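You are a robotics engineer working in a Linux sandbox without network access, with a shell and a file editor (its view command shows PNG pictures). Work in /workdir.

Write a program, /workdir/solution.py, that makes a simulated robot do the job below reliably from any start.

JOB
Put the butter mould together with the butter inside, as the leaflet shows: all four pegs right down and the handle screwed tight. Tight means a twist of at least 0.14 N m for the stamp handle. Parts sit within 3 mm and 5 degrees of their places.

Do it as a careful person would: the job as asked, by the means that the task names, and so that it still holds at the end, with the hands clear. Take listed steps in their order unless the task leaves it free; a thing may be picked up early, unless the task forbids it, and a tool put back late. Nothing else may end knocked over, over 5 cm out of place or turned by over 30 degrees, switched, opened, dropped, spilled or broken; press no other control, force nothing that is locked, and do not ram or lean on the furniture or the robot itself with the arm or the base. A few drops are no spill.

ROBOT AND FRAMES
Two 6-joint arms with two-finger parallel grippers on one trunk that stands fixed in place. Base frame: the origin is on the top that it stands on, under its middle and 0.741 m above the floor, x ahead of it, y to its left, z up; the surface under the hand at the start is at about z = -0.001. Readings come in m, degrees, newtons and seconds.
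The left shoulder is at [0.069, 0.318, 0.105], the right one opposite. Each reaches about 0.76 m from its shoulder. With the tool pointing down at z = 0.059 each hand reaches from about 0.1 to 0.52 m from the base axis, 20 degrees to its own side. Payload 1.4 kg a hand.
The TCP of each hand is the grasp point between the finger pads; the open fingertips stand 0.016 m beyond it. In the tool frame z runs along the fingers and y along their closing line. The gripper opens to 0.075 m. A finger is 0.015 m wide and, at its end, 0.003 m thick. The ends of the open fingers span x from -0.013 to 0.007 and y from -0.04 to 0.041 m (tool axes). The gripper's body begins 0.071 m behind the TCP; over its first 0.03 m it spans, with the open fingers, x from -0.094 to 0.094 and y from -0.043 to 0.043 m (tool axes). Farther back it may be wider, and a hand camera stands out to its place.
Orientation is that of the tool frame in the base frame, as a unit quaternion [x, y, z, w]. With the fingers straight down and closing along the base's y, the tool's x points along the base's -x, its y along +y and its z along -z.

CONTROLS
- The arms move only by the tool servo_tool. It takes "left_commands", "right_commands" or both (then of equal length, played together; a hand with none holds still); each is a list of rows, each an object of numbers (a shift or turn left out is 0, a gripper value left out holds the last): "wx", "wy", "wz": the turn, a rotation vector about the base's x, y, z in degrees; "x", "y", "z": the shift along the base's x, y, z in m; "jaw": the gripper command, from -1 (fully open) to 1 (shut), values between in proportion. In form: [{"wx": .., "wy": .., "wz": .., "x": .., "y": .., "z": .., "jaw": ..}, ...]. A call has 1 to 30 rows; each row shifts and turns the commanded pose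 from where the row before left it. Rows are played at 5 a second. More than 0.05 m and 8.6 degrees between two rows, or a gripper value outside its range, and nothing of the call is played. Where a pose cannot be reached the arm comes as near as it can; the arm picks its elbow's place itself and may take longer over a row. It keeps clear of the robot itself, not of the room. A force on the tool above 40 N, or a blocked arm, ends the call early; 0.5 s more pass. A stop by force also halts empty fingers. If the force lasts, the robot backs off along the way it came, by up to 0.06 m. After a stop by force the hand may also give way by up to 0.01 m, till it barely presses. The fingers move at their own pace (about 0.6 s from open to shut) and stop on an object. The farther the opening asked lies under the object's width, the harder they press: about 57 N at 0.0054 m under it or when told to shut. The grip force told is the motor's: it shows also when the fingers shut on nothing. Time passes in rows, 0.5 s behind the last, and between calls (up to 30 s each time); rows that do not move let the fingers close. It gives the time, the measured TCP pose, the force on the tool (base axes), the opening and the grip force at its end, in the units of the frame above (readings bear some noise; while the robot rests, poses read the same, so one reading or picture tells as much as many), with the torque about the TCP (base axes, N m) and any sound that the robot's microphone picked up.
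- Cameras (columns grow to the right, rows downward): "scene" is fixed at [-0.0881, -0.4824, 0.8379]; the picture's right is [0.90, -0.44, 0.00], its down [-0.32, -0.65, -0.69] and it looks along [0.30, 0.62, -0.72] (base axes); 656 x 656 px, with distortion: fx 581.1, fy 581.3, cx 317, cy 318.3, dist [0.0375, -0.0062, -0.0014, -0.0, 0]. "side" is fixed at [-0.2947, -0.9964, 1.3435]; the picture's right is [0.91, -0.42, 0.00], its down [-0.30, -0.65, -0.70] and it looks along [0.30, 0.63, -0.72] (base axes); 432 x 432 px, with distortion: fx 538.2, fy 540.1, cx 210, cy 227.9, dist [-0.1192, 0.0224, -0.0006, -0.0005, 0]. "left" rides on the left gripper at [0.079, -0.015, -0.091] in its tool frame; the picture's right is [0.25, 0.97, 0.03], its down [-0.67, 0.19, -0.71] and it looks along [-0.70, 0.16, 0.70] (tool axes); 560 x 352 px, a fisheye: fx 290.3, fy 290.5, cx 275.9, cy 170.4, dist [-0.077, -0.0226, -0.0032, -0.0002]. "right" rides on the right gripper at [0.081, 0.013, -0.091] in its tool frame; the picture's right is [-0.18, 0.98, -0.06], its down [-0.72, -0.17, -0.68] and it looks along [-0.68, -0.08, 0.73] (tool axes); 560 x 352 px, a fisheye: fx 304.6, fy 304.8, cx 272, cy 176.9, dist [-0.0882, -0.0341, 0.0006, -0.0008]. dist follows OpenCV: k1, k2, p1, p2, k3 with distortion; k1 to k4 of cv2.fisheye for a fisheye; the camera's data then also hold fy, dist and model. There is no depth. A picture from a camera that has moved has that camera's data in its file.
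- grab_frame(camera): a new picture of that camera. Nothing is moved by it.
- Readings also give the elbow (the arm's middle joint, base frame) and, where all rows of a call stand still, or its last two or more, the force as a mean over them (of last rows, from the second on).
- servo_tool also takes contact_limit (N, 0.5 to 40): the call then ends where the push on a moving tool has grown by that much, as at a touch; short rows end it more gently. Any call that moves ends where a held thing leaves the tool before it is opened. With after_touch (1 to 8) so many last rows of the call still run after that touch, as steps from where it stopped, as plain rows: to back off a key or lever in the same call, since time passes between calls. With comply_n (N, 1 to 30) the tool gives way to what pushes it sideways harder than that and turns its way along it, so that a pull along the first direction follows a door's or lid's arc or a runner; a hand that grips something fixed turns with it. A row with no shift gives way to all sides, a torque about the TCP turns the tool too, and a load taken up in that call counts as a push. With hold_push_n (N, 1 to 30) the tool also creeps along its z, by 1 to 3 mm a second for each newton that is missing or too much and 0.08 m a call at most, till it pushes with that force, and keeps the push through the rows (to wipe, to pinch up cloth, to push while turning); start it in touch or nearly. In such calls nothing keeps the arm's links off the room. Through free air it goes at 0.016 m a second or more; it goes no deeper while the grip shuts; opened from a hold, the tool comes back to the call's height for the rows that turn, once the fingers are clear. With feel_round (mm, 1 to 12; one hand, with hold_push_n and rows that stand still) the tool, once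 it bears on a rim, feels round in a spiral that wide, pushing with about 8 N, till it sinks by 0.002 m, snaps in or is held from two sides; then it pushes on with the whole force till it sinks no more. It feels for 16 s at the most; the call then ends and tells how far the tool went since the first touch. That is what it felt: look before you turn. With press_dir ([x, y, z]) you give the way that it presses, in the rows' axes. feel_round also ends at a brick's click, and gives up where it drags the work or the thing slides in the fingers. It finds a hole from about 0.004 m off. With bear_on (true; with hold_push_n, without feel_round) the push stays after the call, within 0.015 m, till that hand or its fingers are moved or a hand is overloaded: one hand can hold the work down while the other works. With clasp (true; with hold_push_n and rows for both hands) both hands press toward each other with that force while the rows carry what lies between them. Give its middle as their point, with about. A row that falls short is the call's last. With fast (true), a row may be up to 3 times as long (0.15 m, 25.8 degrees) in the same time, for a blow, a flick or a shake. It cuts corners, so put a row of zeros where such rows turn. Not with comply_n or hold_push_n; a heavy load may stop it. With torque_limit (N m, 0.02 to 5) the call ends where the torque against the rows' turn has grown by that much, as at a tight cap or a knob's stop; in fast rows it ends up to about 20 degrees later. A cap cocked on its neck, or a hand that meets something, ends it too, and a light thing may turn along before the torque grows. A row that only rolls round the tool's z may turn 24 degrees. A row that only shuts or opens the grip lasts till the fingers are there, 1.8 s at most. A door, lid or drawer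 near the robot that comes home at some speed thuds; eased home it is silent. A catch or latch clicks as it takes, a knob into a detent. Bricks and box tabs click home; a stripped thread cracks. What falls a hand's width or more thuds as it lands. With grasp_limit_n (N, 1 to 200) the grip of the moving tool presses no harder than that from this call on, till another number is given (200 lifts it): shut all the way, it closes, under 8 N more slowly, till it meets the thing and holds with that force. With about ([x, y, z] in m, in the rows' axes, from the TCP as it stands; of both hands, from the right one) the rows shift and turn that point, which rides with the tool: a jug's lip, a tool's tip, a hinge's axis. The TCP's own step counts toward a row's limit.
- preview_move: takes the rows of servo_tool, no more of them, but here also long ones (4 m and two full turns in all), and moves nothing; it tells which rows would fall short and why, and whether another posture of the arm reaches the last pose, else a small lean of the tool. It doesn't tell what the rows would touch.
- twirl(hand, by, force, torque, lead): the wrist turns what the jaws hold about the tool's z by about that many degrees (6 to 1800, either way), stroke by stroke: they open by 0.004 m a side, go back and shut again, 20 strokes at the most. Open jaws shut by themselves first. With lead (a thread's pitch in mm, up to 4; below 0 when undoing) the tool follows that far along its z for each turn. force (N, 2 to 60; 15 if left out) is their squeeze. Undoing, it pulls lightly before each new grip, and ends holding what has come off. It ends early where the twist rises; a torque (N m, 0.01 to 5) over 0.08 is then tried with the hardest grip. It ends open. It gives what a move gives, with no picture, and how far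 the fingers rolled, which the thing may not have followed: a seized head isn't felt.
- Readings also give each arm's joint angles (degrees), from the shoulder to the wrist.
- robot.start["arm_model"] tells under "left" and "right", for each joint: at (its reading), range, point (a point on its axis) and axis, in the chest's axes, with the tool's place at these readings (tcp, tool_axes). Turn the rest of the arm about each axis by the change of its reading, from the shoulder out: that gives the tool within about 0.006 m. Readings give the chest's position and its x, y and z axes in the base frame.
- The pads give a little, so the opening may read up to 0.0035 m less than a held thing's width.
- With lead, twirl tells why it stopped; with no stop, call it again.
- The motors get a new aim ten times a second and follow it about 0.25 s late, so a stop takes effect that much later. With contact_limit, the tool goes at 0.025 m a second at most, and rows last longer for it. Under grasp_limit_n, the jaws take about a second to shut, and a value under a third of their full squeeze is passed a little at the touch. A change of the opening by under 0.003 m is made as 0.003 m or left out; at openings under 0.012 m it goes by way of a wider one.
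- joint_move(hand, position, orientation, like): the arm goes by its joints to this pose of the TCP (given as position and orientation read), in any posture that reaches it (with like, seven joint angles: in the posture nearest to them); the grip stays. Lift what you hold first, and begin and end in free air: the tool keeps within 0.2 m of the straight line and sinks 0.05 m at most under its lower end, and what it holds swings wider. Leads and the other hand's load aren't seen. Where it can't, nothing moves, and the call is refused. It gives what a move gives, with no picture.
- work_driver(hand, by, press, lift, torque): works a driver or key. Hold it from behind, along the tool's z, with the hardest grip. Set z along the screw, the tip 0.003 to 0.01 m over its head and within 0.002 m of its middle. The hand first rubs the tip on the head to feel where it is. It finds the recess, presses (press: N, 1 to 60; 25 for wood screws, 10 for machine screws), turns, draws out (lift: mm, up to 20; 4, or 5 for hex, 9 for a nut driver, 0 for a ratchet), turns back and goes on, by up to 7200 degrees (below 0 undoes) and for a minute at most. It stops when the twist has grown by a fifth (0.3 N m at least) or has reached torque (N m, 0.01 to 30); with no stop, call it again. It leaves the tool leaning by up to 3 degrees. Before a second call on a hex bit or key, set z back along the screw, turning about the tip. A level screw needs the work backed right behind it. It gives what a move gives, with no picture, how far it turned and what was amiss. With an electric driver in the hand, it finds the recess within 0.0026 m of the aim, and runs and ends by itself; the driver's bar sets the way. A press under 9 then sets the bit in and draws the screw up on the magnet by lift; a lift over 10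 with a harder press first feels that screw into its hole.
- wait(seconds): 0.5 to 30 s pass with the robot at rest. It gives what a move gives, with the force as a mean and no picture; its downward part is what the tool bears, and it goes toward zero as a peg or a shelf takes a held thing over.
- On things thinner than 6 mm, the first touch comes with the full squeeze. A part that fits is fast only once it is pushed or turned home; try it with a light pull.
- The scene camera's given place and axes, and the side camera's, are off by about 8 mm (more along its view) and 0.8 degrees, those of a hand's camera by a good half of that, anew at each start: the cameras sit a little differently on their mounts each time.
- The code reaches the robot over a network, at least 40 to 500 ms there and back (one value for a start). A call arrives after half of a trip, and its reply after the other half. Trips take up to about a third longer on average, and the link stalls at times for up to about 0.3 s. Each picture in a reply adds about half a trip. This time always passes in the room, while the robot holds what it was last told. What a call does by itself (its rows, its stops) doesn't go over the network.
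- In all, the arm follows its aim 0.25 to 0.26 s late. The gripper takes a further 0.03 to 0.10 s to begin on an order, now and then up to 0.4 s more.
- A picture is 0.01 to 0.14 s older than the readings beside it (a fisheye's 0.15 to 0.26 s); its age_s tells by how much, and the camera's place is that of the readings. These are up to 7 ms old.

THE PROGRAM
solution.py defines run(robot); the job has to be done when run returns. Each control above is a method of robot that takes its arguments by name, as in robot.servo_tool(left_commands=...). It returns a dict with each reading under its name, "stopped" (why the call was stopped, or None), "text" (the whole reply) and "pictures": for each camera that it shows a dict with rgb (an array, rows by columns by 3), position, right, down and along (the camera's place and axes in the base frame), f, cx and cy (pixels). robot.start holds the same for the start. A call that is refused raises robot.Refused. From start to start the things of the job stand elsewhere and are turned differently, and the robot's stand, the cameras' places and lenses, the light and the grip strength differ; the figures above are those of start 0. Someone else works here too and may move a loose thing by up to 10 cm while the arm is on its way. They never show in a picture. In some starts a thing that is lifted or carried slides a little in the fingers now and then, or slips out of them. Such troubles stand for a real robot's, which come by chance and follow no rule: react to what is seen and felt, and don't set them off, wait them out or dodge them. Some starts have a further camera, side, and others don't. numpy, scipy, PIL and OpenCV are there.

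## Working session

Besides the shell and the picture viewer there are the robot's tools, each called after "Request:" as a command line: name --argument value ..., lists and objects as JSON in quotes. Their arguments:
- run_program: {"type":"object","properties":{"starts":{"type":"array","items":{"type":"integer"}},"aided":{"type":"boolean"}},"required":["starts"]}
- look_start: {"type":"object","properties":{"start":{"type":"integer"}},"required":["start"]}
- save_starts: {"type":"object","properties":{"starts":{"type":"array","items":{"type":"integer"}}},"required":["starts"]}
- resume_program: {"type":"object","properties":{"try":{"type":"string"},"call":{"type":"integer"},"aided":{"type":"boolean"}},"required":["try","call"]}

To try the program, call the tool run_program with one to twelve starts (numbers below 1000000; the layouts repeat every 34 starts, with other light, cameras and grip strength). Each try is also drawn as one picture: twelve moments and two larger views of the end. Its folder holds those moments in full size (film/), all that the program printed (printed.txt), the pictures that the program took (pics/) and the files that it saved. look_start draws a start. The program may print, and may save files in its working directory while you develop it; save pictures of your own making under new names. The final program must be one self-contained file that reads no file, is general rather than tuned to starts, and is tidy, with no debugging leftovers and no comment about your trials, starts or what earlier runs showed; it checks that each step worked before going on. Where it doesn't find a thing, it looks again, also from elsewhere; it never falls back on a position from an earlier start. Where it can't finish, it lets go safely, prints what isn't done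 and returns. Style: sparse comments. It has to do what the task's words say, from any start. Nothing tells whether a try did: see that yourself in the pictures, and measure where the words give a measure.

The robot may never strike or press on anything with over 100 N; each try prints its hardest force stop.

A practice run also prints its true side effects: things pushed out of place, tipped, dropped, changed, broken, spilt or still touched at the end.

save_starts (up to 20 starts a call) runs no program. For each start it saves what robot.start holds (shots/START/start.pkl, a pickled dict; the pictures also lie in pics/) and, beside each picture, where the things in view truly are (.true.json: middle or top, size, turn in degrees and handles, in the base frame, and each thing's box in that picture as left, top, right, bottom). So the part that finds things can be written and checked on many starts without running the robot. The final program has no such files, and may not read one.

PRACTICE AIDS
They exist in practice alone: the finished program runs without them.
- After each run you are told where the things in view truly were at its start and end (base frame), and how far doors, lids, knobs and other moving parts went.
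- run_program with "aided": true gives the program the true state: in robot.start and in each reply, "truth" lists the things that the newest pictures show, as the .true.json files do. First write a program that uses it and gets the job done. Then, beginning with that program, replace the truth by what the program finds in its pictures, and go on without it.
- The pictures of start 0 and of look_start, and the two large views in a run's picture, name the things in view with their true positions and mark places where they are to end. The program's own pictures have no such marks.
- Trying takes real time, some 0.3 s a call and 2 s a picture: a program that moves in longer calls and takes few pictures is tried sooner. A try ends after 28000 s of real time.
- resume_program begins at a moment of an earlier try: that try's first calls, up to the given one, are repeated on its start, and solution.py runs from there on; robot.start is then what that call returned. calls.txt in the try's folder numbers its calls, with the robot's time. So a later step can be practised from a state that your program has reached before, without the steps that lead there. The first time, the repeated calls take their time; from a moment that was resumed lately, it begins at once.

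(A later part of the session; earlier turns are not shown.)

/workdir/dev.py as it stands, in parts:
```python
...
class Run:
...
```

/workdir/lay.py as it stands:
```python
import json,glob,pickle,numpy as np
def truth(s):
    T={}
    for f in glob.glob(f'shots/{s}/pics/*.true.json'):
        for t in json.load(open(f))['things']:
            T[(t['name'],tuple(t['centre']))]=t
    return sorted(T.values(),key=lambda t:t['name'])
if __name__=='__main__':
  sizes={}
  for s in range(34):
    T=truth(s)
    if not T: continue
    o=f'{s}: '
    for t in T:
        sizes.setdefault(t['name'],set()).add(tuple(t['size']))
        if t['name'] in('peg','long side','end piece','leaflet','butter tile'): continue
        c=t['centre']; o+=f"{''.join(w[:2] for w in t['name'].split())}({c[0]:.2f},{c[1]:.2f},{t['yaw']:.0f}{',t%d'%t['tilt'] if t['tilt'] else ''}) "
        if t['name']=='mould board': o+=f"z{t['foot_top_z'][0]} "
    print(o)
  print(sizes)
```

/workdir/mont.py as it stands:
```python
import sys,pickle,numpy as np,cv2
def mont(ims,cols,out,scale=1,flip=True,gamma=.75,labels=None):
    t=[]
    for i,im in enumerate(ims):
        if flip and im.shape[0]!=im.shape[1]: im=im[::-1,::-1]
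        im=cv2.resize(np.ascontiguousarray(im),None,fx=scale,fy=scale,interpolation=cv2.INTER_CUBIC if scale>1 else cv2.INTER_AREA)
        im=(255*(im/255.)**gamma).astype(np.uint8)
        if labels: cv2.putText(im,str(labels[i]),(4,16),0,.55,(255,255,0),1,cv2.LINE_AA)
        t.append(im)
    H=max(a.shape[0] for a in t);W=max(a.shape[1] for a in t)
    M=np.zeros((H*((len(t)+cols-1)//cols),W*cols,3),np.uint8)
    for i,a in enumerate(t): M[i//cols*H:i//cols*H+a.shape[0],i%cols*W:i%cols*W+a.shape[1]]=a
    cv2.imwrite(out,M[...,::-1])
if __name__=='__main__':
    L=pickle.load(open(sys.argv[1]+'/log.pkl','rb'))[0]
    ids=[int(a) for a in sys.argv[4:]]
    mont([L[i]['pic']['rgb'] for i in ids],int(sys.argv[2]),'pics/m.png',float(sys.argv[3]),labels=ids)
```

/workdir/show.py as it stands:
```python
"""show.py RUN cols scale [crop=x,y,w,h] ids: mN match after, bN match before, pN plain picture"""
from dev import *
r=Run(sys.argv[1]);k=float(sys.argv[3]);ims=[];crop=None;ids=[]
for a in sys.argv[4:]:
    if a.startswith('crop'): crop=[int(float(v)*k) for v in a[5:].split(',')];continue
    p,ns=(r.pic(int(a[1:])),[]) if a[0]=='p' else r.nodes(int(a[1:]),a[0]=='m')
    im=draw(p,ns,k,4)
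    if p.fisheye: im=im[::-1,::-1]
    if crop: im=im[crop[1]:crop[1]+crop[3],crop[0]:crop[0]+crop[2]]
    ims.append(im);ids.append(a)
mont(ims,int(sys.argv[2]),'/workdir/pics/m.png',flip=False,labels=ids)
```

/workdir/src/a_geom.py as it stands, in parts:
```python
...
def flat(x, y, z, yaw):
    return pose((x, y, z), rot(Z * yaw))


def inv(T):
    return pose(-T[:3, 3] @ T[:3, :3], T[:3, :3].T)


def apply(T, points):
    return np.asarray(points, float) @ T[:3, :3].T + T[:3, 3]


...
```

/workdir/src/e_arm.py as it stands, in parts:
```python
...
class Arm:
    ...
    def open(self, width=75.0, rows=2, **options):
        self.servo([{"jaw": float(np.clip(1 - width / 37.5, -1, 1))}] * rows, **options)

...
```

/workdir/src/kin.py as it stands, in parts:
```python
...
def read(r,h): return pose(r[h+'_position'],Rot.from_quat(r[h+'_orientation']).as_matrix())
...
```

```bash
cd /workdir && for s in 5 7 8 10 11; do grep VERDICT runs/015_start$s/dev.txt | cut -c1-250; done; for s in 0 4 7 8 10 11 14 5; do echo == $s; awk '/PLAN butter/{f=1} /PLAN stamp/{f=0} f' runs/015_start$s/dev.txt | grep -E "PLAN|soft|gripped|pecked|hover|RESULT|SAYS" | cut -c1-200 | sed 's/^\[[0-9]* [0-9]*s /[/' | tail -9; done
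```

```text
[619 1401s p136 m290] VERDICT side 2.0/0, side 2.2/0, piece 0.3/0, piece 1.8/0, peg 1.8/0, peg 1.5/0, peg 2.7/0, peg 1.8/0, block 3.2/0, stamp 1.4/1, handle 1.7/0
[939 1882s p189 m1132] VERDICT side 3.1/1, side 4.0/1, piece 1.2/1, piece 5.1/1, peg 3.6/0, peg 3.4/0, peg 4.7/0, peg 2.6/0, block 5.1/2, stamp 1.4/0, handle 1.4/0
[761 1542s p162 m393] VERDICT side 1.0/0, side 2.8/0, piece 2.6/1, piece 0.2/1, peg 1.6/0, peg 2.1/0, peg 1.5/0, peg 3.0/0, block 2.2/1, stamp 1.0/1, handle 1.0/0
[653 1681s p148 m320] VERDICT side 1.4/0, side 1.0/0, piece 1.0/0, piece 1.4/0, peg 0.8/0, peg 1.9/0, peg 0.4/0, peg 1.6/0, block 2.0/0, stamp 1.4/0, handle 1.7/0
== 0
[p87 m246] PLAN butter left tilt -0 cost 0.8 direct
[p89 m248] SAYS servo_tool ['stopped in row 3 (left hand): the held thing left the tool; the commanded pose is now the measured one'] stopped in row 3 (left hand): the held thing left the too
[p89 m248] soft 49.4 6.2
[p89 m248] gripped 49.4 6.2 [ 0.6  0.9  1.  -0.1  1.3  0.1]
[p93 m252] pecked [-0.2  0.5 46.7 -0.4 -3.3  0.5] [-0.7, 0.7, -1.5] true [-0. -1. 97.] t1 err [ 1.4 -1.6 -1.7]
[p94 m253] hover [-3.5 -4.1 28.   0.5  3.9 -1.9] true [-0.1 -4.  82. ] t2 err [1.9 0.3 2.1]
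[p95 m254] hover [ 0.1  1.9 33.6 -0.9 -1.   1.4] true [ 1.  1. 85.] t1 err [ 1.3 -1.3 -0.6]
[p95 m254] hovered [-0.5 -0.4 31.7 -0.9 -1.1 -0.3]
[p96 m255] RESULT butter True 0.96/89 c0.79 [-0.7 -2.3  0.6  0.5 -0.2 -0.8] true [-0. -2. 52.] t0 err [ 0.7  0.5 -0.6]
== 4
[p112 m313] PLAN butter left tilt -10 cost 1.7 direct
[p114 m315] SAYS servo_tool ['stopped in row 3 (left hand): the held thing left the tool; the commanded pose is now the measured one'] stopped in row 3 (left hand): the held thing left the to
[p114 m315] soft 49.5 5.8
[p114 m315] gripped 49.5 5.8 [-0.   0.4 -2.3  0.2 -0.2 -0.3]
[p118 m319] pecked [ 6.4 -2.1 49.3  1.8 -2.7  0.4] [-1.1, 1.0, -2.2] true [ 4.6 -1.9 99. ] t2 err [-0.8  0.8 -2.3]
[p119 m320] hover [ 3.3 -3.9 32.4  0.1  3.5 -2.3] true [ 4.6 -1.9 86. ] t2 err [-0.   2.1  1.6]
[p120 m321] hover [ 4.6 -1.2 33.7 -1.3 -0.6 -0.2] true [ 1.9  0.5 88. ] t3 err [-2.5  1.2  2.3]
[p120 m321] hovered [ 2.4 -1.4 34.9 -1.9 -1.5 -0.3]
[p121 m322] RESULT butter True 0.90/111 c0.70 [ 1.8 -1.5 -0.6  1.5 -0.8  0.5] true [ 3.4 -1.2 52. ] t0 err [1.9 0.9 0.7]
== 7
[p89 m247] PLAN butter left tilt -20 cost 2.5 direct
[p91 m249] soft 49.5 6.1
[p91 m249] gripped 49.5 6.1 [ 1.  -0.8 -2.4 -0.2 -0.1  0.3]
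[p95 m253] pecked [ 0.5  1.  47.9  1.2 -2.2  0.3] [-1.0, 1.2, -1.0] true [ 0.2 -1.  98. ] t1 err [ 0.6 -1.5 -1.9]
[p96 m254] hover [-1.   0.5 30.4  1.1  5.6 -1.8] true [ 1.2 -0.7 83. ] t2 err [ 0.1 -0.8  0.7]
[p97 m255] hover [-1.6 -0.9 33.7 -1.   0.2  0.1] true [-0.7 -1.2 87. ] t5 err [ 0.8 -0.7  1.3]
[p97 m255] hovered [-0.2 -0.7 33.3 -0.7 -0.5  0.2]
[p98 m256] RESULT butter True 0.86/107 c0.63 [-0.4 -2.  -1.9  1.5  2.4 -0.1] true [ 1.9 -3.6 52. ] t0 err [ 1.4 -1.   2. ]
== 8
[p93 m269] gripped 49.3 6.0 [-1.5 -0.6 -1.7 -0.4 -0.3  0.3]
[p97 m273] pecked [ 1.1 -1.1 54.4 -0.  -0.2 -0. ] [0.6, 2.9, 0.3] true [  0.   0. 108.] t1 err [-1.   1.1  1.6]
[p99 m275] pecked [ 0.   1.2 51.5  0.8 -1.1  0.2] [1.3, 3.7, 0.4] true [ -1.9   2.1 105. ] t0 err [-1.5  1.2  1.5]
[p101 m277] pecked [-3.7  1.2 49.6  0.5  2.5  0.1] [3.0, 4.3, 0.9] true [ -3.9   2.2 103. ] t4 err [-1.1  1.2  1.4]
[p102 m296] hover [-0.1 -2.4 45.8 -0.1  7.3 -0.9] true [-3.  -0.8 90. ] t18 err [-5.7  1.6 -7.6]
[p103 m315] hover [-11.7  -1.2  31.    0.4  29.6   0.1] true [-6.   0.3 78. ] t33 err [-5.1  1.6 -2.1]
[p103 m315] hovered [ 1.1 -0.4 36.  -0.  -1.8  0.1]
[p104 m316] RESULT butter False 0.00/0 c0.00 [-0.  0.  0.  0.  0.  0.] true [-7.1 -1.6 77. ] t33 err [-7.1 -1.6 25. ]
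[p106 m317] RESULT butter True 0.52/85 c0.93 [-5.   0.3 -1.6 -1.8  0.8 -3.9] true [-7.1 -1.6 77. ] t33 err [-2.4 -2.6 26.7]
== 10
[p115 m350] PLAN butter right tilt 10 cost 1.1 direct
[p117 m352] soft 49.6 5.8
[p117 m352] gripped 49.6 5.8 [ 0.9 -1.4  0.3  0.7 -0.2 -0.3]
[p121 m356] pecked [ 0.3  2.2 46.6  3.4 -1.3  0.3] [-1.3, 0.3, -1.5] true [  0.   0. 100.] t5 err [ 0.2 -0.9  1.4]
[p122 m357] hover [-1.1  0.8 30.2  0.4 -0.8 -0.4] true [ 0.  0. 84.] t3 err [ 1.4 -0.6  1.8]
[p123 m358] hover [ 0.4 -0.3 30.2  0.4 -0.7 -0.2] true [ 2.1 -0.7 84. ] t3 err [ 2.  -0.3  1.8]
[p123 m358] hovered [ 0.4 -0.3 30.2  0.4 -0.7 -0.2]
[p124 m359] RESULT butter True 0.71/87 c0.91 [ 0.9 -0.4 -1.3  0.3 -0.6 -1.1] true [ 2.8 -0.  52. ] t0 err [2.1 0.5 1.3]
== 11
[p99 m275] soft 49.099999999999994 6.6
[p99 m275] gripped 49.1 6.6 [-0.3  1.1  0.6 -0.4 -0.3  0.1]
[p103 m279] pecked [ 0.9  1.8 51.6  2.4 -0.4  0.9] [-3.0, -4.5, -3.3] true [ -2.1   1.9 105. ] t3 err [-2.8  1.1  1.5]
[p105 m281] pecked [ 1.2  0.5 56.7  0.3  0.6  0.3] [0.1, 0.8, 0.6] true [  0.   0. 108.] t1 err [-1.4 -0.3 -0.7]
[p107 m283] pecked [-1.3 -2.1 49.9 -1.2  0.8  0.3] [-1.5, -3.7, -2.9] true [ -2.9  -2.1 102. ] t2 err [-2.  -0.5  0.1]
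[p108 m284] hover [ 2.6 -3.1 29.8 -1.1 -1.   1.1] true [-1.9 -2.1 83. ] t1 err [-4.2  0.6  1.2]
[p109 m285] hover [-5.   2.2 31.9  0.6  1.2 -1.8] true [-4.   0.9 83. ] t1 err [ 0.5 -1.1 -0.9]
[p109 m285] hovered [-0.6  0.5 32.4 -0.4  0.1 -0.3]
[p110 m286] RESULT butter True 0.94/76 c0.87 [ 0.4 -1.6  0.4  0.4  0.3  0.1] true [ 0.1 -2.  52. ] t0 err [-0.4 -0.3 -0.4]
== 14
[p91 m273] PLAN butter right tilt 20 cost 2.6 direct
[p93 m275] soft 49.9 3.4
[p93 m275] soft 49.2 6.3
[p93 m275] gripped 49.2 6.3 [ 0.3  0.8  0.8 -0.  -0.1  0. ]
[p97 m279] pecked [-1.1  2.4 47.2  3.1  1.2 -0.1] [-1.8, -0.5, -3.1] true [-2.   0.2 99. ] t3 err [-1.4 -0.9 -0.1]
[p98 m280] hover [ 2.3 -1.5 29.8 -0.5 -0.6  0.4] true [-1.1 -0.9 83. ] t2 err [-3.2  0.5  1.2]
[p99 m281] hover [-2.2  2.1 32.7  0.6  1.4 -0.9] true [-2.9  1.4 85. ] t2 err [-1.3 -0.5  0.3]
[p99 m281] hovered [ 0.6 -0.1 31.1  0.4  0.8  0.2]
[p100 m282] RESULT butter True 0.87/81 c0.90 [ 0.8 -1.9 -0.6 -0.  -0.2  0.6] true [-1.1 -0.9 52. ] t0 err [-1.8  1.1  0.6]
== 5
[p99 m300] PLAN butter right tilt 10 cost 1.0 direct
[p101 m302] soft 49.9 5.4
[p101 m302] gripped 49.9 5.4 [-0.2 -0.   0.5 -0.3  0.4  0.1]
[p105 m306] pecked [-2.   3.7 46.   4.1  1.4 -0.2] [-2.2, -0.3, -3.0] 
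[p106 m307] hover [ 1.5 -2.3 32.6 -0.9  0.3 -0.3] 
[p107 m308] hover [-2.7  2.7 34.   1.   2.  -0.7] 
[p107 m308] hovered [ 0.2 -0.  31.6  1.   1.7 -0. ]
[p108 m309] RESULT butter True 0.89/80 c0.43 [ 0.6 -0.9 -0.2  0.   0.3  0.3] 
```

```bash
cd /workdir && python3 show.py 015_start7 2 1.5 m250 m252 m254 m255 m256 && awk '/PLAN butter/{f=1} /PLAN stamp/{f=0} f' runs/015_start7/dev.txt | cut -c1-230
```

```text
[368 835s p89 m247] PLAN butter left tilt -20 cost 2.5 direct
[370 842s p90 m248] look 0.96 slack [ 0.  -0.1 -0.1  0.  -0.1  0. ] | butter 0.96/118 c0.96 [ 2.4 -1.6  0.5 -0.2 -5.6  0.2]
[370 842s p90 m248] part 0.96/118 c0.96 err [-2.   1.5 -2. ]
[372 848s p91 m249] look 0.95 slack [ 0.  -0.2 -0.2 -0.  -0.1 -0. ] | butter 0.95/136 c0.95 [ 0.3  0.1  0.2  0.6 -0.7 -0. ]
[372 848s p91 m249] part 0.95/136 c0.95 err [-2.2  1.5 -2.2]
[377 858s p91 m249] soft 49.5 6.1
[377 858s p91 m249] gripped 49.5 6.1 [ 1.  -0.8 -2.4 -0.2 -0.1  0.3]
[378 864s p91 m249] CHECKPOINT held
[381 874s p92 m250] look 0.86 slack [ 0.1  0.  -0.2  0.2  0.   0.1] | board 0.80/121 c0.39 [ 0.9 -0.3  0.   0.  -0.   0.2] | butter 0.90/106 c0.52 [-0.6  0.4 -1.5  0.   1.2 -0.6]
[383 877s p93 m251] look 0.85 slack [-0.3  0.1 -0.  -0.  -0.  -0. ] | board 0.90/120 c0.51 [-0.3 -0.1 -0.  -0.   0.   0. ] | butter 0.88/106 c0.50 [ 0.3 -0.1  0.2 -0.3 -0.4  0.3]
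[385 879s p94 m252] look 0.84 slack [-0.   0.3 -0.4  0.2 -0.1  0.1] | board 0.84/119 c0.54 [-0.2 -0.3  0.   0.   0.  -0. ] | butter 0.87/107 c0.48 [ 0.9  0.4  1.3 -0.4 -1.5  0.4]
[385 879s p94 m252] settled [ 1.1  0.4 57.  -1.2 -1.8  0.5] true [  0.   0. 107.] t2 err [-0.4 -0.8 -2. ]
[389 886s p94 m252] settled [-0.8 -0.8 57.2 -1.1 -0.1 -0.1] 
[391 887s p95 m253] look 0.86 slack [-0.   0.3  0.2 -0.   0.   0. ] | board 0.93/126 c0.57 [ 0.1 -0.2 -0.   0.  -0.  -0.1] | butter 0.87/109 c0.47 [ 0.2 -0.   0.3 -0.2 -0.4  0.2]
[391 887s p95 m253] pecked [ 0.5  1.  47.9  1.2 -2.2  0.3] [-1.0, 1.2, -1.0] true [ 0.2 -1.  98. ] t1 err [ 0.6 -1.5 -1.9]
[393 890s p96 m254] look 0.84 slack [-0.1  0.1 -0.   0.2  0.7  0.1] | board 0.86/166 c0.67 [-1.7 -0.8 -0.   0.  -0.   0. ] | butter 0.88/104 c0.71 [-3.2 -1.  -3.2  1.5  5.2 -1.1]
[393 890s p96 m254] hover [-1.   0.5 30.4  1.1  5.6 -1.8] true [ 1.2 -0.7 83. ] t2 err [ 0.1 -0.8  0.7]
[397 895s p97 m255] look 0.82 slack [ 0.2  0.  -0.2  0.3 -0.4  0.1] | board 0.80/162 c0.52 [ 1.2 -0.   0.   0.   0.   0. ] | butter 0.90/101 c0.68 [-0.1  0.2  0.4  0.3  0.2  0.2]
[397 895s p97 m255] hover [-1.6 -0.9 33.7 -1.   0.2  0.1] true [-0.7 -1.2 87. ] t5 err [ 0.8 -0.7  1.3]
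[398 897s p97 m255] hovered [-0.2 -0.7 33.3 -0.7 -0.5  0.2]
[403 904s p98 m256] look 0.84 slack [ 0.   0.  -0.   0.3 -0.2  0.1] | board 0.73/193 c0.51 [ 0.2 -0.1  0.   0.   0.  -0. ] | butter 0.86/107 c0.63 [-0.1 -1.1 -1.9  1.5  2.4 -0.1]
[403 904s p98 m256] RESULT butter True 0.86/107 c0.63 [-0.4 -2.  -1.9  1.5  2.4 -0.1] true [ 1.9 -3.6 52. ] t0 err [ 1.4 -1.   2. ]
[403 904s p98 m256] CHECKPOINT stamp
```

View /workdir/pics/m.png

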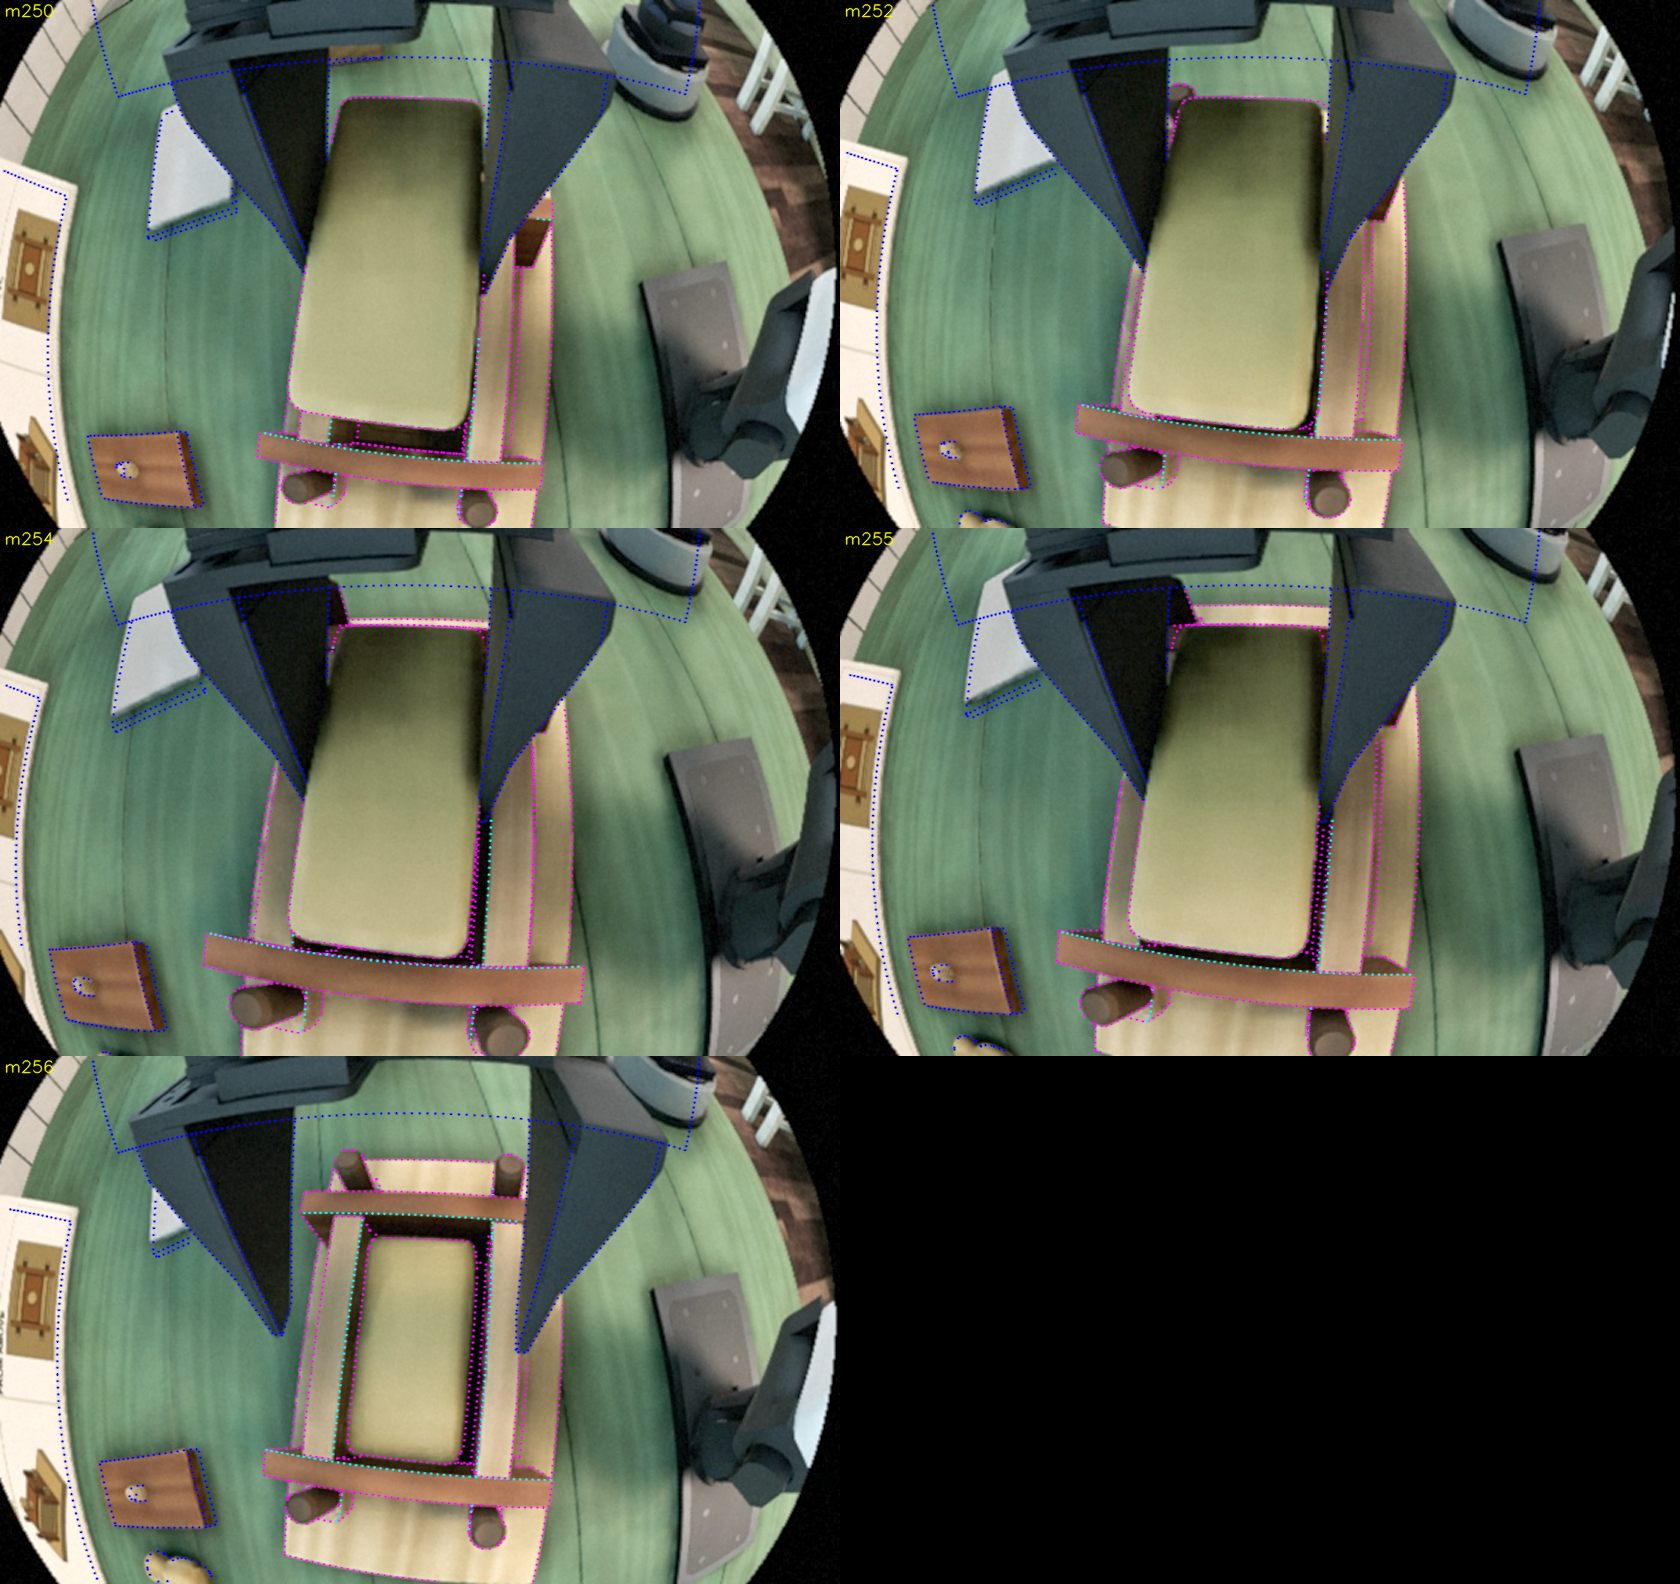

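```bash
cd /workdir && cat src/c_fit.py && python3 - <<'E'
from dev import *
r=Run('015_start7')
print([t for t in r.pics[96]['truth'] if 'butter' in t['name']])
print([t for t in r.pics[90]['truth'] if 'butter' in t['name']])
E
```

```text
# ---------------------------------------------------------------- fitting shapes to pictures

class Node:
    """A frame in a tree that hangs from the camera. A fit may move it within its spread (mm and degrees)."""

    def __init__(self, parent, T, shape=None, spread=None, margin=0.0, traced=True):
        self.parent, self.T, self.prior = parent, T.copy(), T.copy()
        self.shape, self.margin, self.traced = shape, margin, traced
        self.spread = None if spread is None else np.maximum(np.resize(np.repeat(spread, 6 // len(spread)), 6), 1e-3)
        self.support, self.count, self.outline = 0, 0, ((), ())

    def chain(self):
        return (self.parent.chain() if self.parent else []) + [self]

    def seen(self):
        return self.parent.seen() @ self.T if self.parent else self.T


def unhidden(points, nodes, owner):
    free = np.ones(len(points), bool)
    for other in nodes:
        if other.shape and other is not owner and free.any():
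            back = inv(other.seen())
            free[free] = ~other.shape.hides(back[:3, 3], apply(back, points[free]), other.margin - 0.1)
    return free


def trace(picture, node, nodes, step=4.0):
    """The visible edge points of a node in the camera's axes."""
    T = node.seen()
    points, normals, outline, edge = node.shape.edges(inv(T)[:3, 3], step / picture.f)
    points, normals = apply(T, points), normals @ T[:3, :3].T
    keep = picture.project(points)[1]
    keep[keep] = unhidden(points[keep] - 0.6 * unit(points[keep]), nodes, node)
    return points[keep], normals[keep], outline[keep], edge[keep]


def find_edges(picture, points, normals, reach, count=4):
    """The strongest steps in colour across each edge point: offsets in pixels, and weights."""
    rays = unit(points)
    pitch = 0.5 if reach < 6 else 1.0
    across = np.arange(-reach - 2, reach + 2.1, pitch)
    lines = rays[:, None] + across[:, None] * normals[:, None] / picture.f
    along = np.cross(rays, normals)[:, None] * 1.5 / picture.f
    (before, _), (level, inside), (after, _) = [picture.sample(picture.smooth, lines + k * along) for k in (-1, 0, 1)]
    level = (before + level + after) / 3
    slope = norm(np.gradient(level, pitch, axis=1))
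    a, b, c = slope[:, :-2], slope[:, 1:-1], slope[:, 2:]
    peak = (b > a) & (b >= c) & inside[:, :-2] & inside[:, 2:]
    place = across[1:-1] + pitch * 0.5 * (a - c) / np.minimum(a - 2 * b + c, -1e-6) * peak
    contrast = ((slope - norm(after - before) / 3).clip(0) / (level.mean(-1) + 30))[:, 1:-1] * peak
    weight = contrast ** 2 / (contrast ** 2 + 0.06 ** 2) * (0.6 + contrast.clip(0, 0.4))
    best = np.argsort(-weight, 1)[:, :count]
    return np.take_along_axis(place, best, 1), np.take_along_axis(weight, best, 1)


def fit(picture, nodes, reaches=(10, 5, 3), step=4.0):
    """Moves the nodes until their edges lie on the picture's. Each node is left with its share of edges found."""
    free = [n for n in nodes if n.spread is not None]
    traced = [n for n in nodes if n.shape and n.traced]
    stiffness = np.concatenate([n.spread for n in free]) ** -2.0
    for reach in reaches:
        parts = [trace(picture, n, nodes, step) for n in traced]
        owner = np.concatenate([np.full(len(p[0]), i) for i, p in enumerate(parts)])
        points, normals, outline, edge = [np.concatenate(a) for a in zip(*parts)]
        if len(points) < 5:
            return
        places, weights = find_edges(picture, points, normals, reach)
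        weights *= np.where(outline, 1, 0.6)[:, None]
        pull = normals * (picture.f / norm(points))[:, None]
        J = np.zeros((len(points), 6 * len(free)))
        for k, node in enumerate(free):
            rows = np.isin(owner, [i for i, n in enumerate(traced) if node in n.chain()])
            T = node.seen()
            J[rows, 6 * k:6 * k + 3] = pull[rows] @ T[:3, :3]
            J[rows, 6 * k + 3:6 * k + 6] = np.cross(points[rows] - T[:3, 3], pull[rows]) @ T[:3, :3] * RAD
        home = np.concatenate([offset(n.T, n.prior) for n in free])
        d = np.zeros(len(home))
        for width in np.geomspace(reach / 2, max(reach / 6, 0.7), 8):
            miss = places - (J @ d)[:, None]
            share = weights * np.exp(-0.5 * (miss / width) ** 2)
            share /= share.sum(1, keepdims=True) + 0.15
            trust = share.sum(1) / (1 + width ** 2)
            aim = (share * places).sum(1) / (share.sum(1) + 1e-9)
            H = J.T @ (J * trust[:, None]) + np.diag(stiffness)
            d = np.linalg.solve(H, J.T @ (trust * aim) + stiffness * home)
        scatter = np.linalg.inv(H)
        for k, node in enumerate(free):
            node.T = node.T @ twist(d[6 * k:6 * k + 6])
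            node.scatter = scatter[6 * k:6 * k + 6, 6 * k:6 * k + 6]
    found = (weights * (np.abs(miss) < 1.3)).max(1) > 0.2
    for i, node in enumerate(traced):
        rows = (owner == i) & outline
        node.count, node.outline = int(rows.sum()), (points[rows], normals[rows])
        node.support = found[rows].sum() / (node.count + 1)
        rows = owner == i  #DEV
        node.dbg = (points[rows], normals[rows], edge[rows], aim[rows], share.sum(1)[rows], (J @ d)[rows], found[rows])  #DEV
[{'name': 'butter block', 'centre': [0.253, 0.211, 0.074], 'size': [0.104, 0.052, 0.044], 'yaw': -105.0, 'tilt': 2, 'foot_top_z': [0.051, 0.098]}, {'name': 'butter stamp', 'centre': [0.472, 0.281, 0.007], 'size': [0.107, 0.056, 0.032], 'yaw': -174.0, 'tilt': 0, 'foot_top_z': [-0.009, 0.023]}, {'name': 'butter tile', 'centre': [0.429, 0.009, -0.005], 'size': [0.14, 0.084, 0.008], 'yaw': -84.0, 'tilt': 0, 'foot_top_z': [-0.009, -0.001]}]
[{'name': 'butter block', 'centre': [0.418, -0.08, 0.019], 'size': [0.104, 0.052, 0.044], 'yaw': 63.0, 'tilt': 6, 'foot_top_z': [-0.009, 0.047]}, {'name': 'butter stamp', 'centre': [0.472, 0.281, 0.007], 'size': [0.107, 0.056, 0.032], 'yaw': -174.0, 'tilt': 0, 'foot_top_z': [-0.009, 0.023]}, {'name': 'butter tile', 'centre': [0.429, 0.009, -0.005], 'size': [0.14, 0.084, 0.008], 'yaw': -84.0, 'tilt': 0, 'foot_top_z': [-0.009, -0.001]}]
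```

```bash
cd /workdir && cat > hist.py <<'E'
"hist.py RUN: true x of frame parts in the board frame, whenever it changes"
from dev import *
import re
for name in sys.argv[1:]:
    r=Run(name);last={};txt=open(r.dir+'/dev.txt').read()
    tags={int(p):t for p,t in re.findall(r' p(\d+) m\d+\] (RESULT \w+|pecked|hover|stroke|part|settled)',txt)}
    print('==',name);shown=None
    for i,d in enumerate(r.pics):
        T=d['truth'] or []
        b=next((u for u in T if u['name']=='mould board'),None)
        if not b: continue
        B=flat(b['centre'][0]*1000,b['centre'][1]*1000,b['foot_top_z'][0]*1000,b['yaw'])
        for u in T:
            p=apply(inv(B),np.array(u['centre'])*1000)
            if u['name'] in('long side','end piece') and abs(p[2]-52)<3 and abs(p[0])<70 and abs(p[1])<45:
                k=('s+' if p[1]>0 else 's-') if u['name']=='long side' else ('e+' if p[0]>0 else 'e-')
                last[k]=p[0]-{'e+':61,'e-':-61}.get(k,0)
        now=' '.join(f'{k}{v:5.1f}' for k,v in sorted(last.items()))
        if now!=shown: print(i,now,tags.get(i,''),np.round(B[:2,3]))
        shown=now
E
python3 hist.py 015_start7 015_start10 015_start8 | cut -c1-100
```

```text
== 015_start7
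0   [252. 210.]
38 s-  1.9 RESULT long [252. 210.]
47 s+  0.3 s-  1.9 RESULT long [252. 210.]
54 e-  0.4 s+  0.3 s-  1.9 RESULT end [252. 210.]
61 e+  0.6 e-  0.4 s+  0.3 s-  0.9 RESULT end [252. 210.]
67 e+  0.6 e-  0.4 s+  0.3 s-  0.7 pecked [252. 210.]
68 e+  0.8 e-  0.4 s+  0.3 s-  0.9 RESULT peg [252. 210.]
75 e+  0.8 e- -0.6 s+ -0.7 s-  0.9 RESULT peg [252. 210.]
81 e+  0.8 e- -0.6 s+ -0.7 s-  0.7 pecked [252. 210.]
82 e+  1.8 e- -0.6 s+ -0.7 s-  1.9 RESULT peg [252. 210.]
88 e+  1.8 e-  0.1 s+  1.2 s-  1.9 pecked [252. 210.]
98 e+  1.8 e-  0.4 s+  1.2 s-  0.9 RESULT butter [252. 210.]
113 e+  1.8 e-  0.4 s+  1.2 s-  1.2 pecked [252. 210.]
114 e+  1.8 e-  0.4 s+  1.2 s-  0.9 RESULT handle [252. 210.]
118 e+  3.0 e-  0.4 s+  1.2 s-  0.9 stroke [252. 210.]
120 e+  2.1 e-  0.4 s+  1.2 s-  0.9 stroke [252. 210.]
121 e+  2.1 e-  0.4 s+  1.2 s-  1.2 stroke [252. 210.]
122 e+  2.1 e-  0.4 s+  1.2 s-  0.9 stroke [252. 210.]
123 e+  3.0 e-  0.4 s+  1.2 s-  0.9 stroke [252. 210.]
125 e+  2.1 e-  0.4 s+  1.2 s-  0.9 stroke [252. 210.]
127 e+  3.0 e-  0.1 s+  1.2 s-  0.9  [253. 210.]
131 e+  2.1 e-  0.1 s+  1.2 s-  1.7 hover [253. 210.]
132 e+  2.1 e-  0.1 s+  2.0 s-  1.7 hover [253. 210.]
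133 e+  1.8 e-  0.1 s+  2.2 s-  1.7 RESULT stamp [253. 210.]
== 015_start10
0   [242. -95.]
44 s+ -1.5 pecked [ 222. -161.]
52 s+ -1.5 s- -0.6 RESULT long [ 222. -161.]
58 s+ -1.5 s- -1.3 pecked [ 222. -161.]
59 e+  0.5 s+ -2.2 s- -1.4 RESULT end [ 223. -161.]
63 e+ -0.2 s+ -2.2 s- -1.4  [ 223. -161.]
65 e+ -0.2 s+ -2.2 s- -2.1 pecked [ 223. -161.]
69 e+ -0.2 s+ -1.5 s- -2.1 pecked [ 223. -161.]
78 e+ -0.2 s+ -0.8 s- -1.3 RESULT end [ 223. -161.]
85 e+  0.5 e- -0.5 s+  0.6 s-  0.1 RESULT end [ 223. -161.]
100 e+  0.5 e- -0.5 s+  0.6 s- -0.6 pecked [ 223. -161.]
101 e+  2.6 e- -0.5 s+  0.6 s-  1.5 RESULT peg [ 223. -161.]
114 e+  2.6 e- -0.5 s+  0.6 s-  0.8 pecked [ 223. -161.]
115 e+  2.6 e- -0.5 s+  0.6 s- -0.6 RESULT peg [ 223. -161.]
137 e+  2.6 e- -0.5 s+  0.6 s-  0.1 pecked [ 223. -161.]
138 e+  1.9 e- -0.5 s+  0.6 s- -0.6 RESULT handle [ 223. -161.]
144 e+  1.9 e- -0.5 s+  0.6 s-  0.1 stroke [ 223. -161.]
145 e+  2.6 e- -0.5 s+  0.6 s- -0.6 stroke [ 223. -161.]
146 e+  2.6 e- -0.5 s+  2.1 s- -0.6 stroke [ 223. -161.]
148 e+  2.6 e-  0.2 s+  2.1 s- -0.6 stroke [ 223. -161.]
149 e+  2.6 e-  0.2 s+  2.8 s-  0.1 stroke [ 223. -161.]
150 e+  2.6 e-  0.2 s+  3.5 s- -0.6 stroke [ 223. -161.]
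151 e+  2.6 e-  0.2 s+  3.5 s-  0.1 stroke [ 223. -161.]
152 e+  2.6 e-  0.2 s+  3.5 s-  0.8 stroke [ 223. -161.]
153 e+  3.3 e-  0.2 s+  2.8 s-  0.7  [ 223. -161.]
157 e+  2.6 e-  0.2 s+  2.8 s-  0.7 hover [ 223. -161.]
== 015_start8
0   [313. 152.]
40 s+ -0.1 RESULT long [313. 152.]
47 s+ -1.1 s- -2.9 RESULT long [313. 151.]
54 e+  1.0 s+ -1.1 s- -1.9 RESULT end [313. 152.]
61 e+  0.0 e- -1.1 s+ -1.1 s- -0.9 RESULT end [313. 151.]
81 e+  0.0 e- -1.1 s+ -1.2 s- -0.9 pecked [313. 151.]
82 e+  0.0 e- -2.1 s+ -2.1 s- -0.9 RESULT peg [313. 151.]
88 e+  0.0 e- -3.1 s+ -2.1 s- -1.9 pecked [313. 151.]
89 e+  0.0 e- -2.1 s+ -2.1 s- -0.9 settled [313. 151.]
102 e+  1.0 e- -2.1 s+ -2.1 s- -0.9 hover [313. 151.]
103 e+  1.0 e- -2.1 s+ -1.1 s- -0.9 hover [313. 151.]
104 e+  2.0 e- -2.1 s+ -0.1 s- -0.9 RESULT butter [313. 151.]
110 e+  2.0 e- -2.1 s+  0.9 s-  0.1  [313. 151.]
111 e+  3.0 e- -1.1 s+  0.9 s-  1.1 settled [313. 151.]
112 e+  4.0 e- -0.1 s+  0.9 s-  3.1 pecked [313. 151.]
113 e+  3.0 e- -0.1 s+  1.9 s-  4.1 settled [313. 151.]
114 e+  3.1 e- -0.1 s+  0.9 s-  4.1 pecked [313. 151.]
117 e+  3.1 e- -0.1 s+  1.9 s-  4.1 settled [313. 151.]
120 e+  4.1 e- -0.1 s+  1.9 s-  4.1 pecked [313. 151.]
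121 e+  4.1 e- -0.1 s+  2.9 s-  4.1 settled [313. 151.]
122 e+  4.1 e- -0.0 s+  1.9 s-  4.1 pecked [313. 151.]
124 e+  5.1 e- -0.0 s+  1.9 s-  4.1 pecked [313. 151.]
125 e+  4.1 e- -0.0 s+  1.9 s-  4.1  [313. 151.]
128 e+  4.1 e- -0.0 s+  2.0 s-  4.1 pecked [313. 151.]
129 e+  4.1 e- -0.0 s+  3.0 s-  4.1 settled [313. 151.]
130 e+  5.1 e-  1.0 s+  4.0 s-  4.1 pecked [313. 151.]
132 e+  5.1 e-  0.9 s+  3.9 s-  4.1 pecked [314. 151.]
138 e+  6.1 e-  0.9 s+  3.9 s-  4.1 pecked [314. 151.]
139 e+  5.1 e-  0.9 s+  3.9 s-  4.1 settled [314. 151.]
145 e+  6.1 e-  0.9 s+  3.9 s-  4.1 settled [314. 151.]
146 e+  5.1 e-  0.9 s+  3.9 s-  4.1 pecked [314. 151.]
148 e+  5.1 e-  0.9 s+  2.9 s-  3.1 pecked [314. 151.]
150 e+  5.1 e-  1.0 s+  3.0 s-  3.1 pecked [314. 151.]
151 e+  5.1 e-  1.0 s+  2.9 s-  4.1 RESULT stamp [314. 151.]
158 e+  5.1 e-  0.9 s+  2.9 s-  4.1 RESULT stamp [314. 151.]
164 e+  5.1 e-  0.9 s+  2.9 s-  3.1 pecked [314. 151.]
165 e+  6.1 e-  0.9 s+  3.9 s-  4.1 RESULT handle [314. 151.]
168 e+  6.1 e-  1.0 s+  4.0 s-  4.1 stroke [314. 151.]
169 e+  6.1 e-  1.0 s+  3.9 s-  3.1 stroke [314. 151.]
173 e+  6.1 e-  1.0 s+  4.0 s-  3.1 stroke [314. 151.]
175 e+  6.1 e-  1.0 s+  3.9 s-  3.1 stroke [314. 151.]
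177 e+  6.1 e-  1.0 s+  4.0 s-  3.1 stroke [314. 151.]
178 e+  5.1 e-  1.0 s+  3.9 s-  3.1  [314. 151.]
185 e+  5.1 e- -0.0 s+  3.9 s-  3.1 hover [314. 151.]
```

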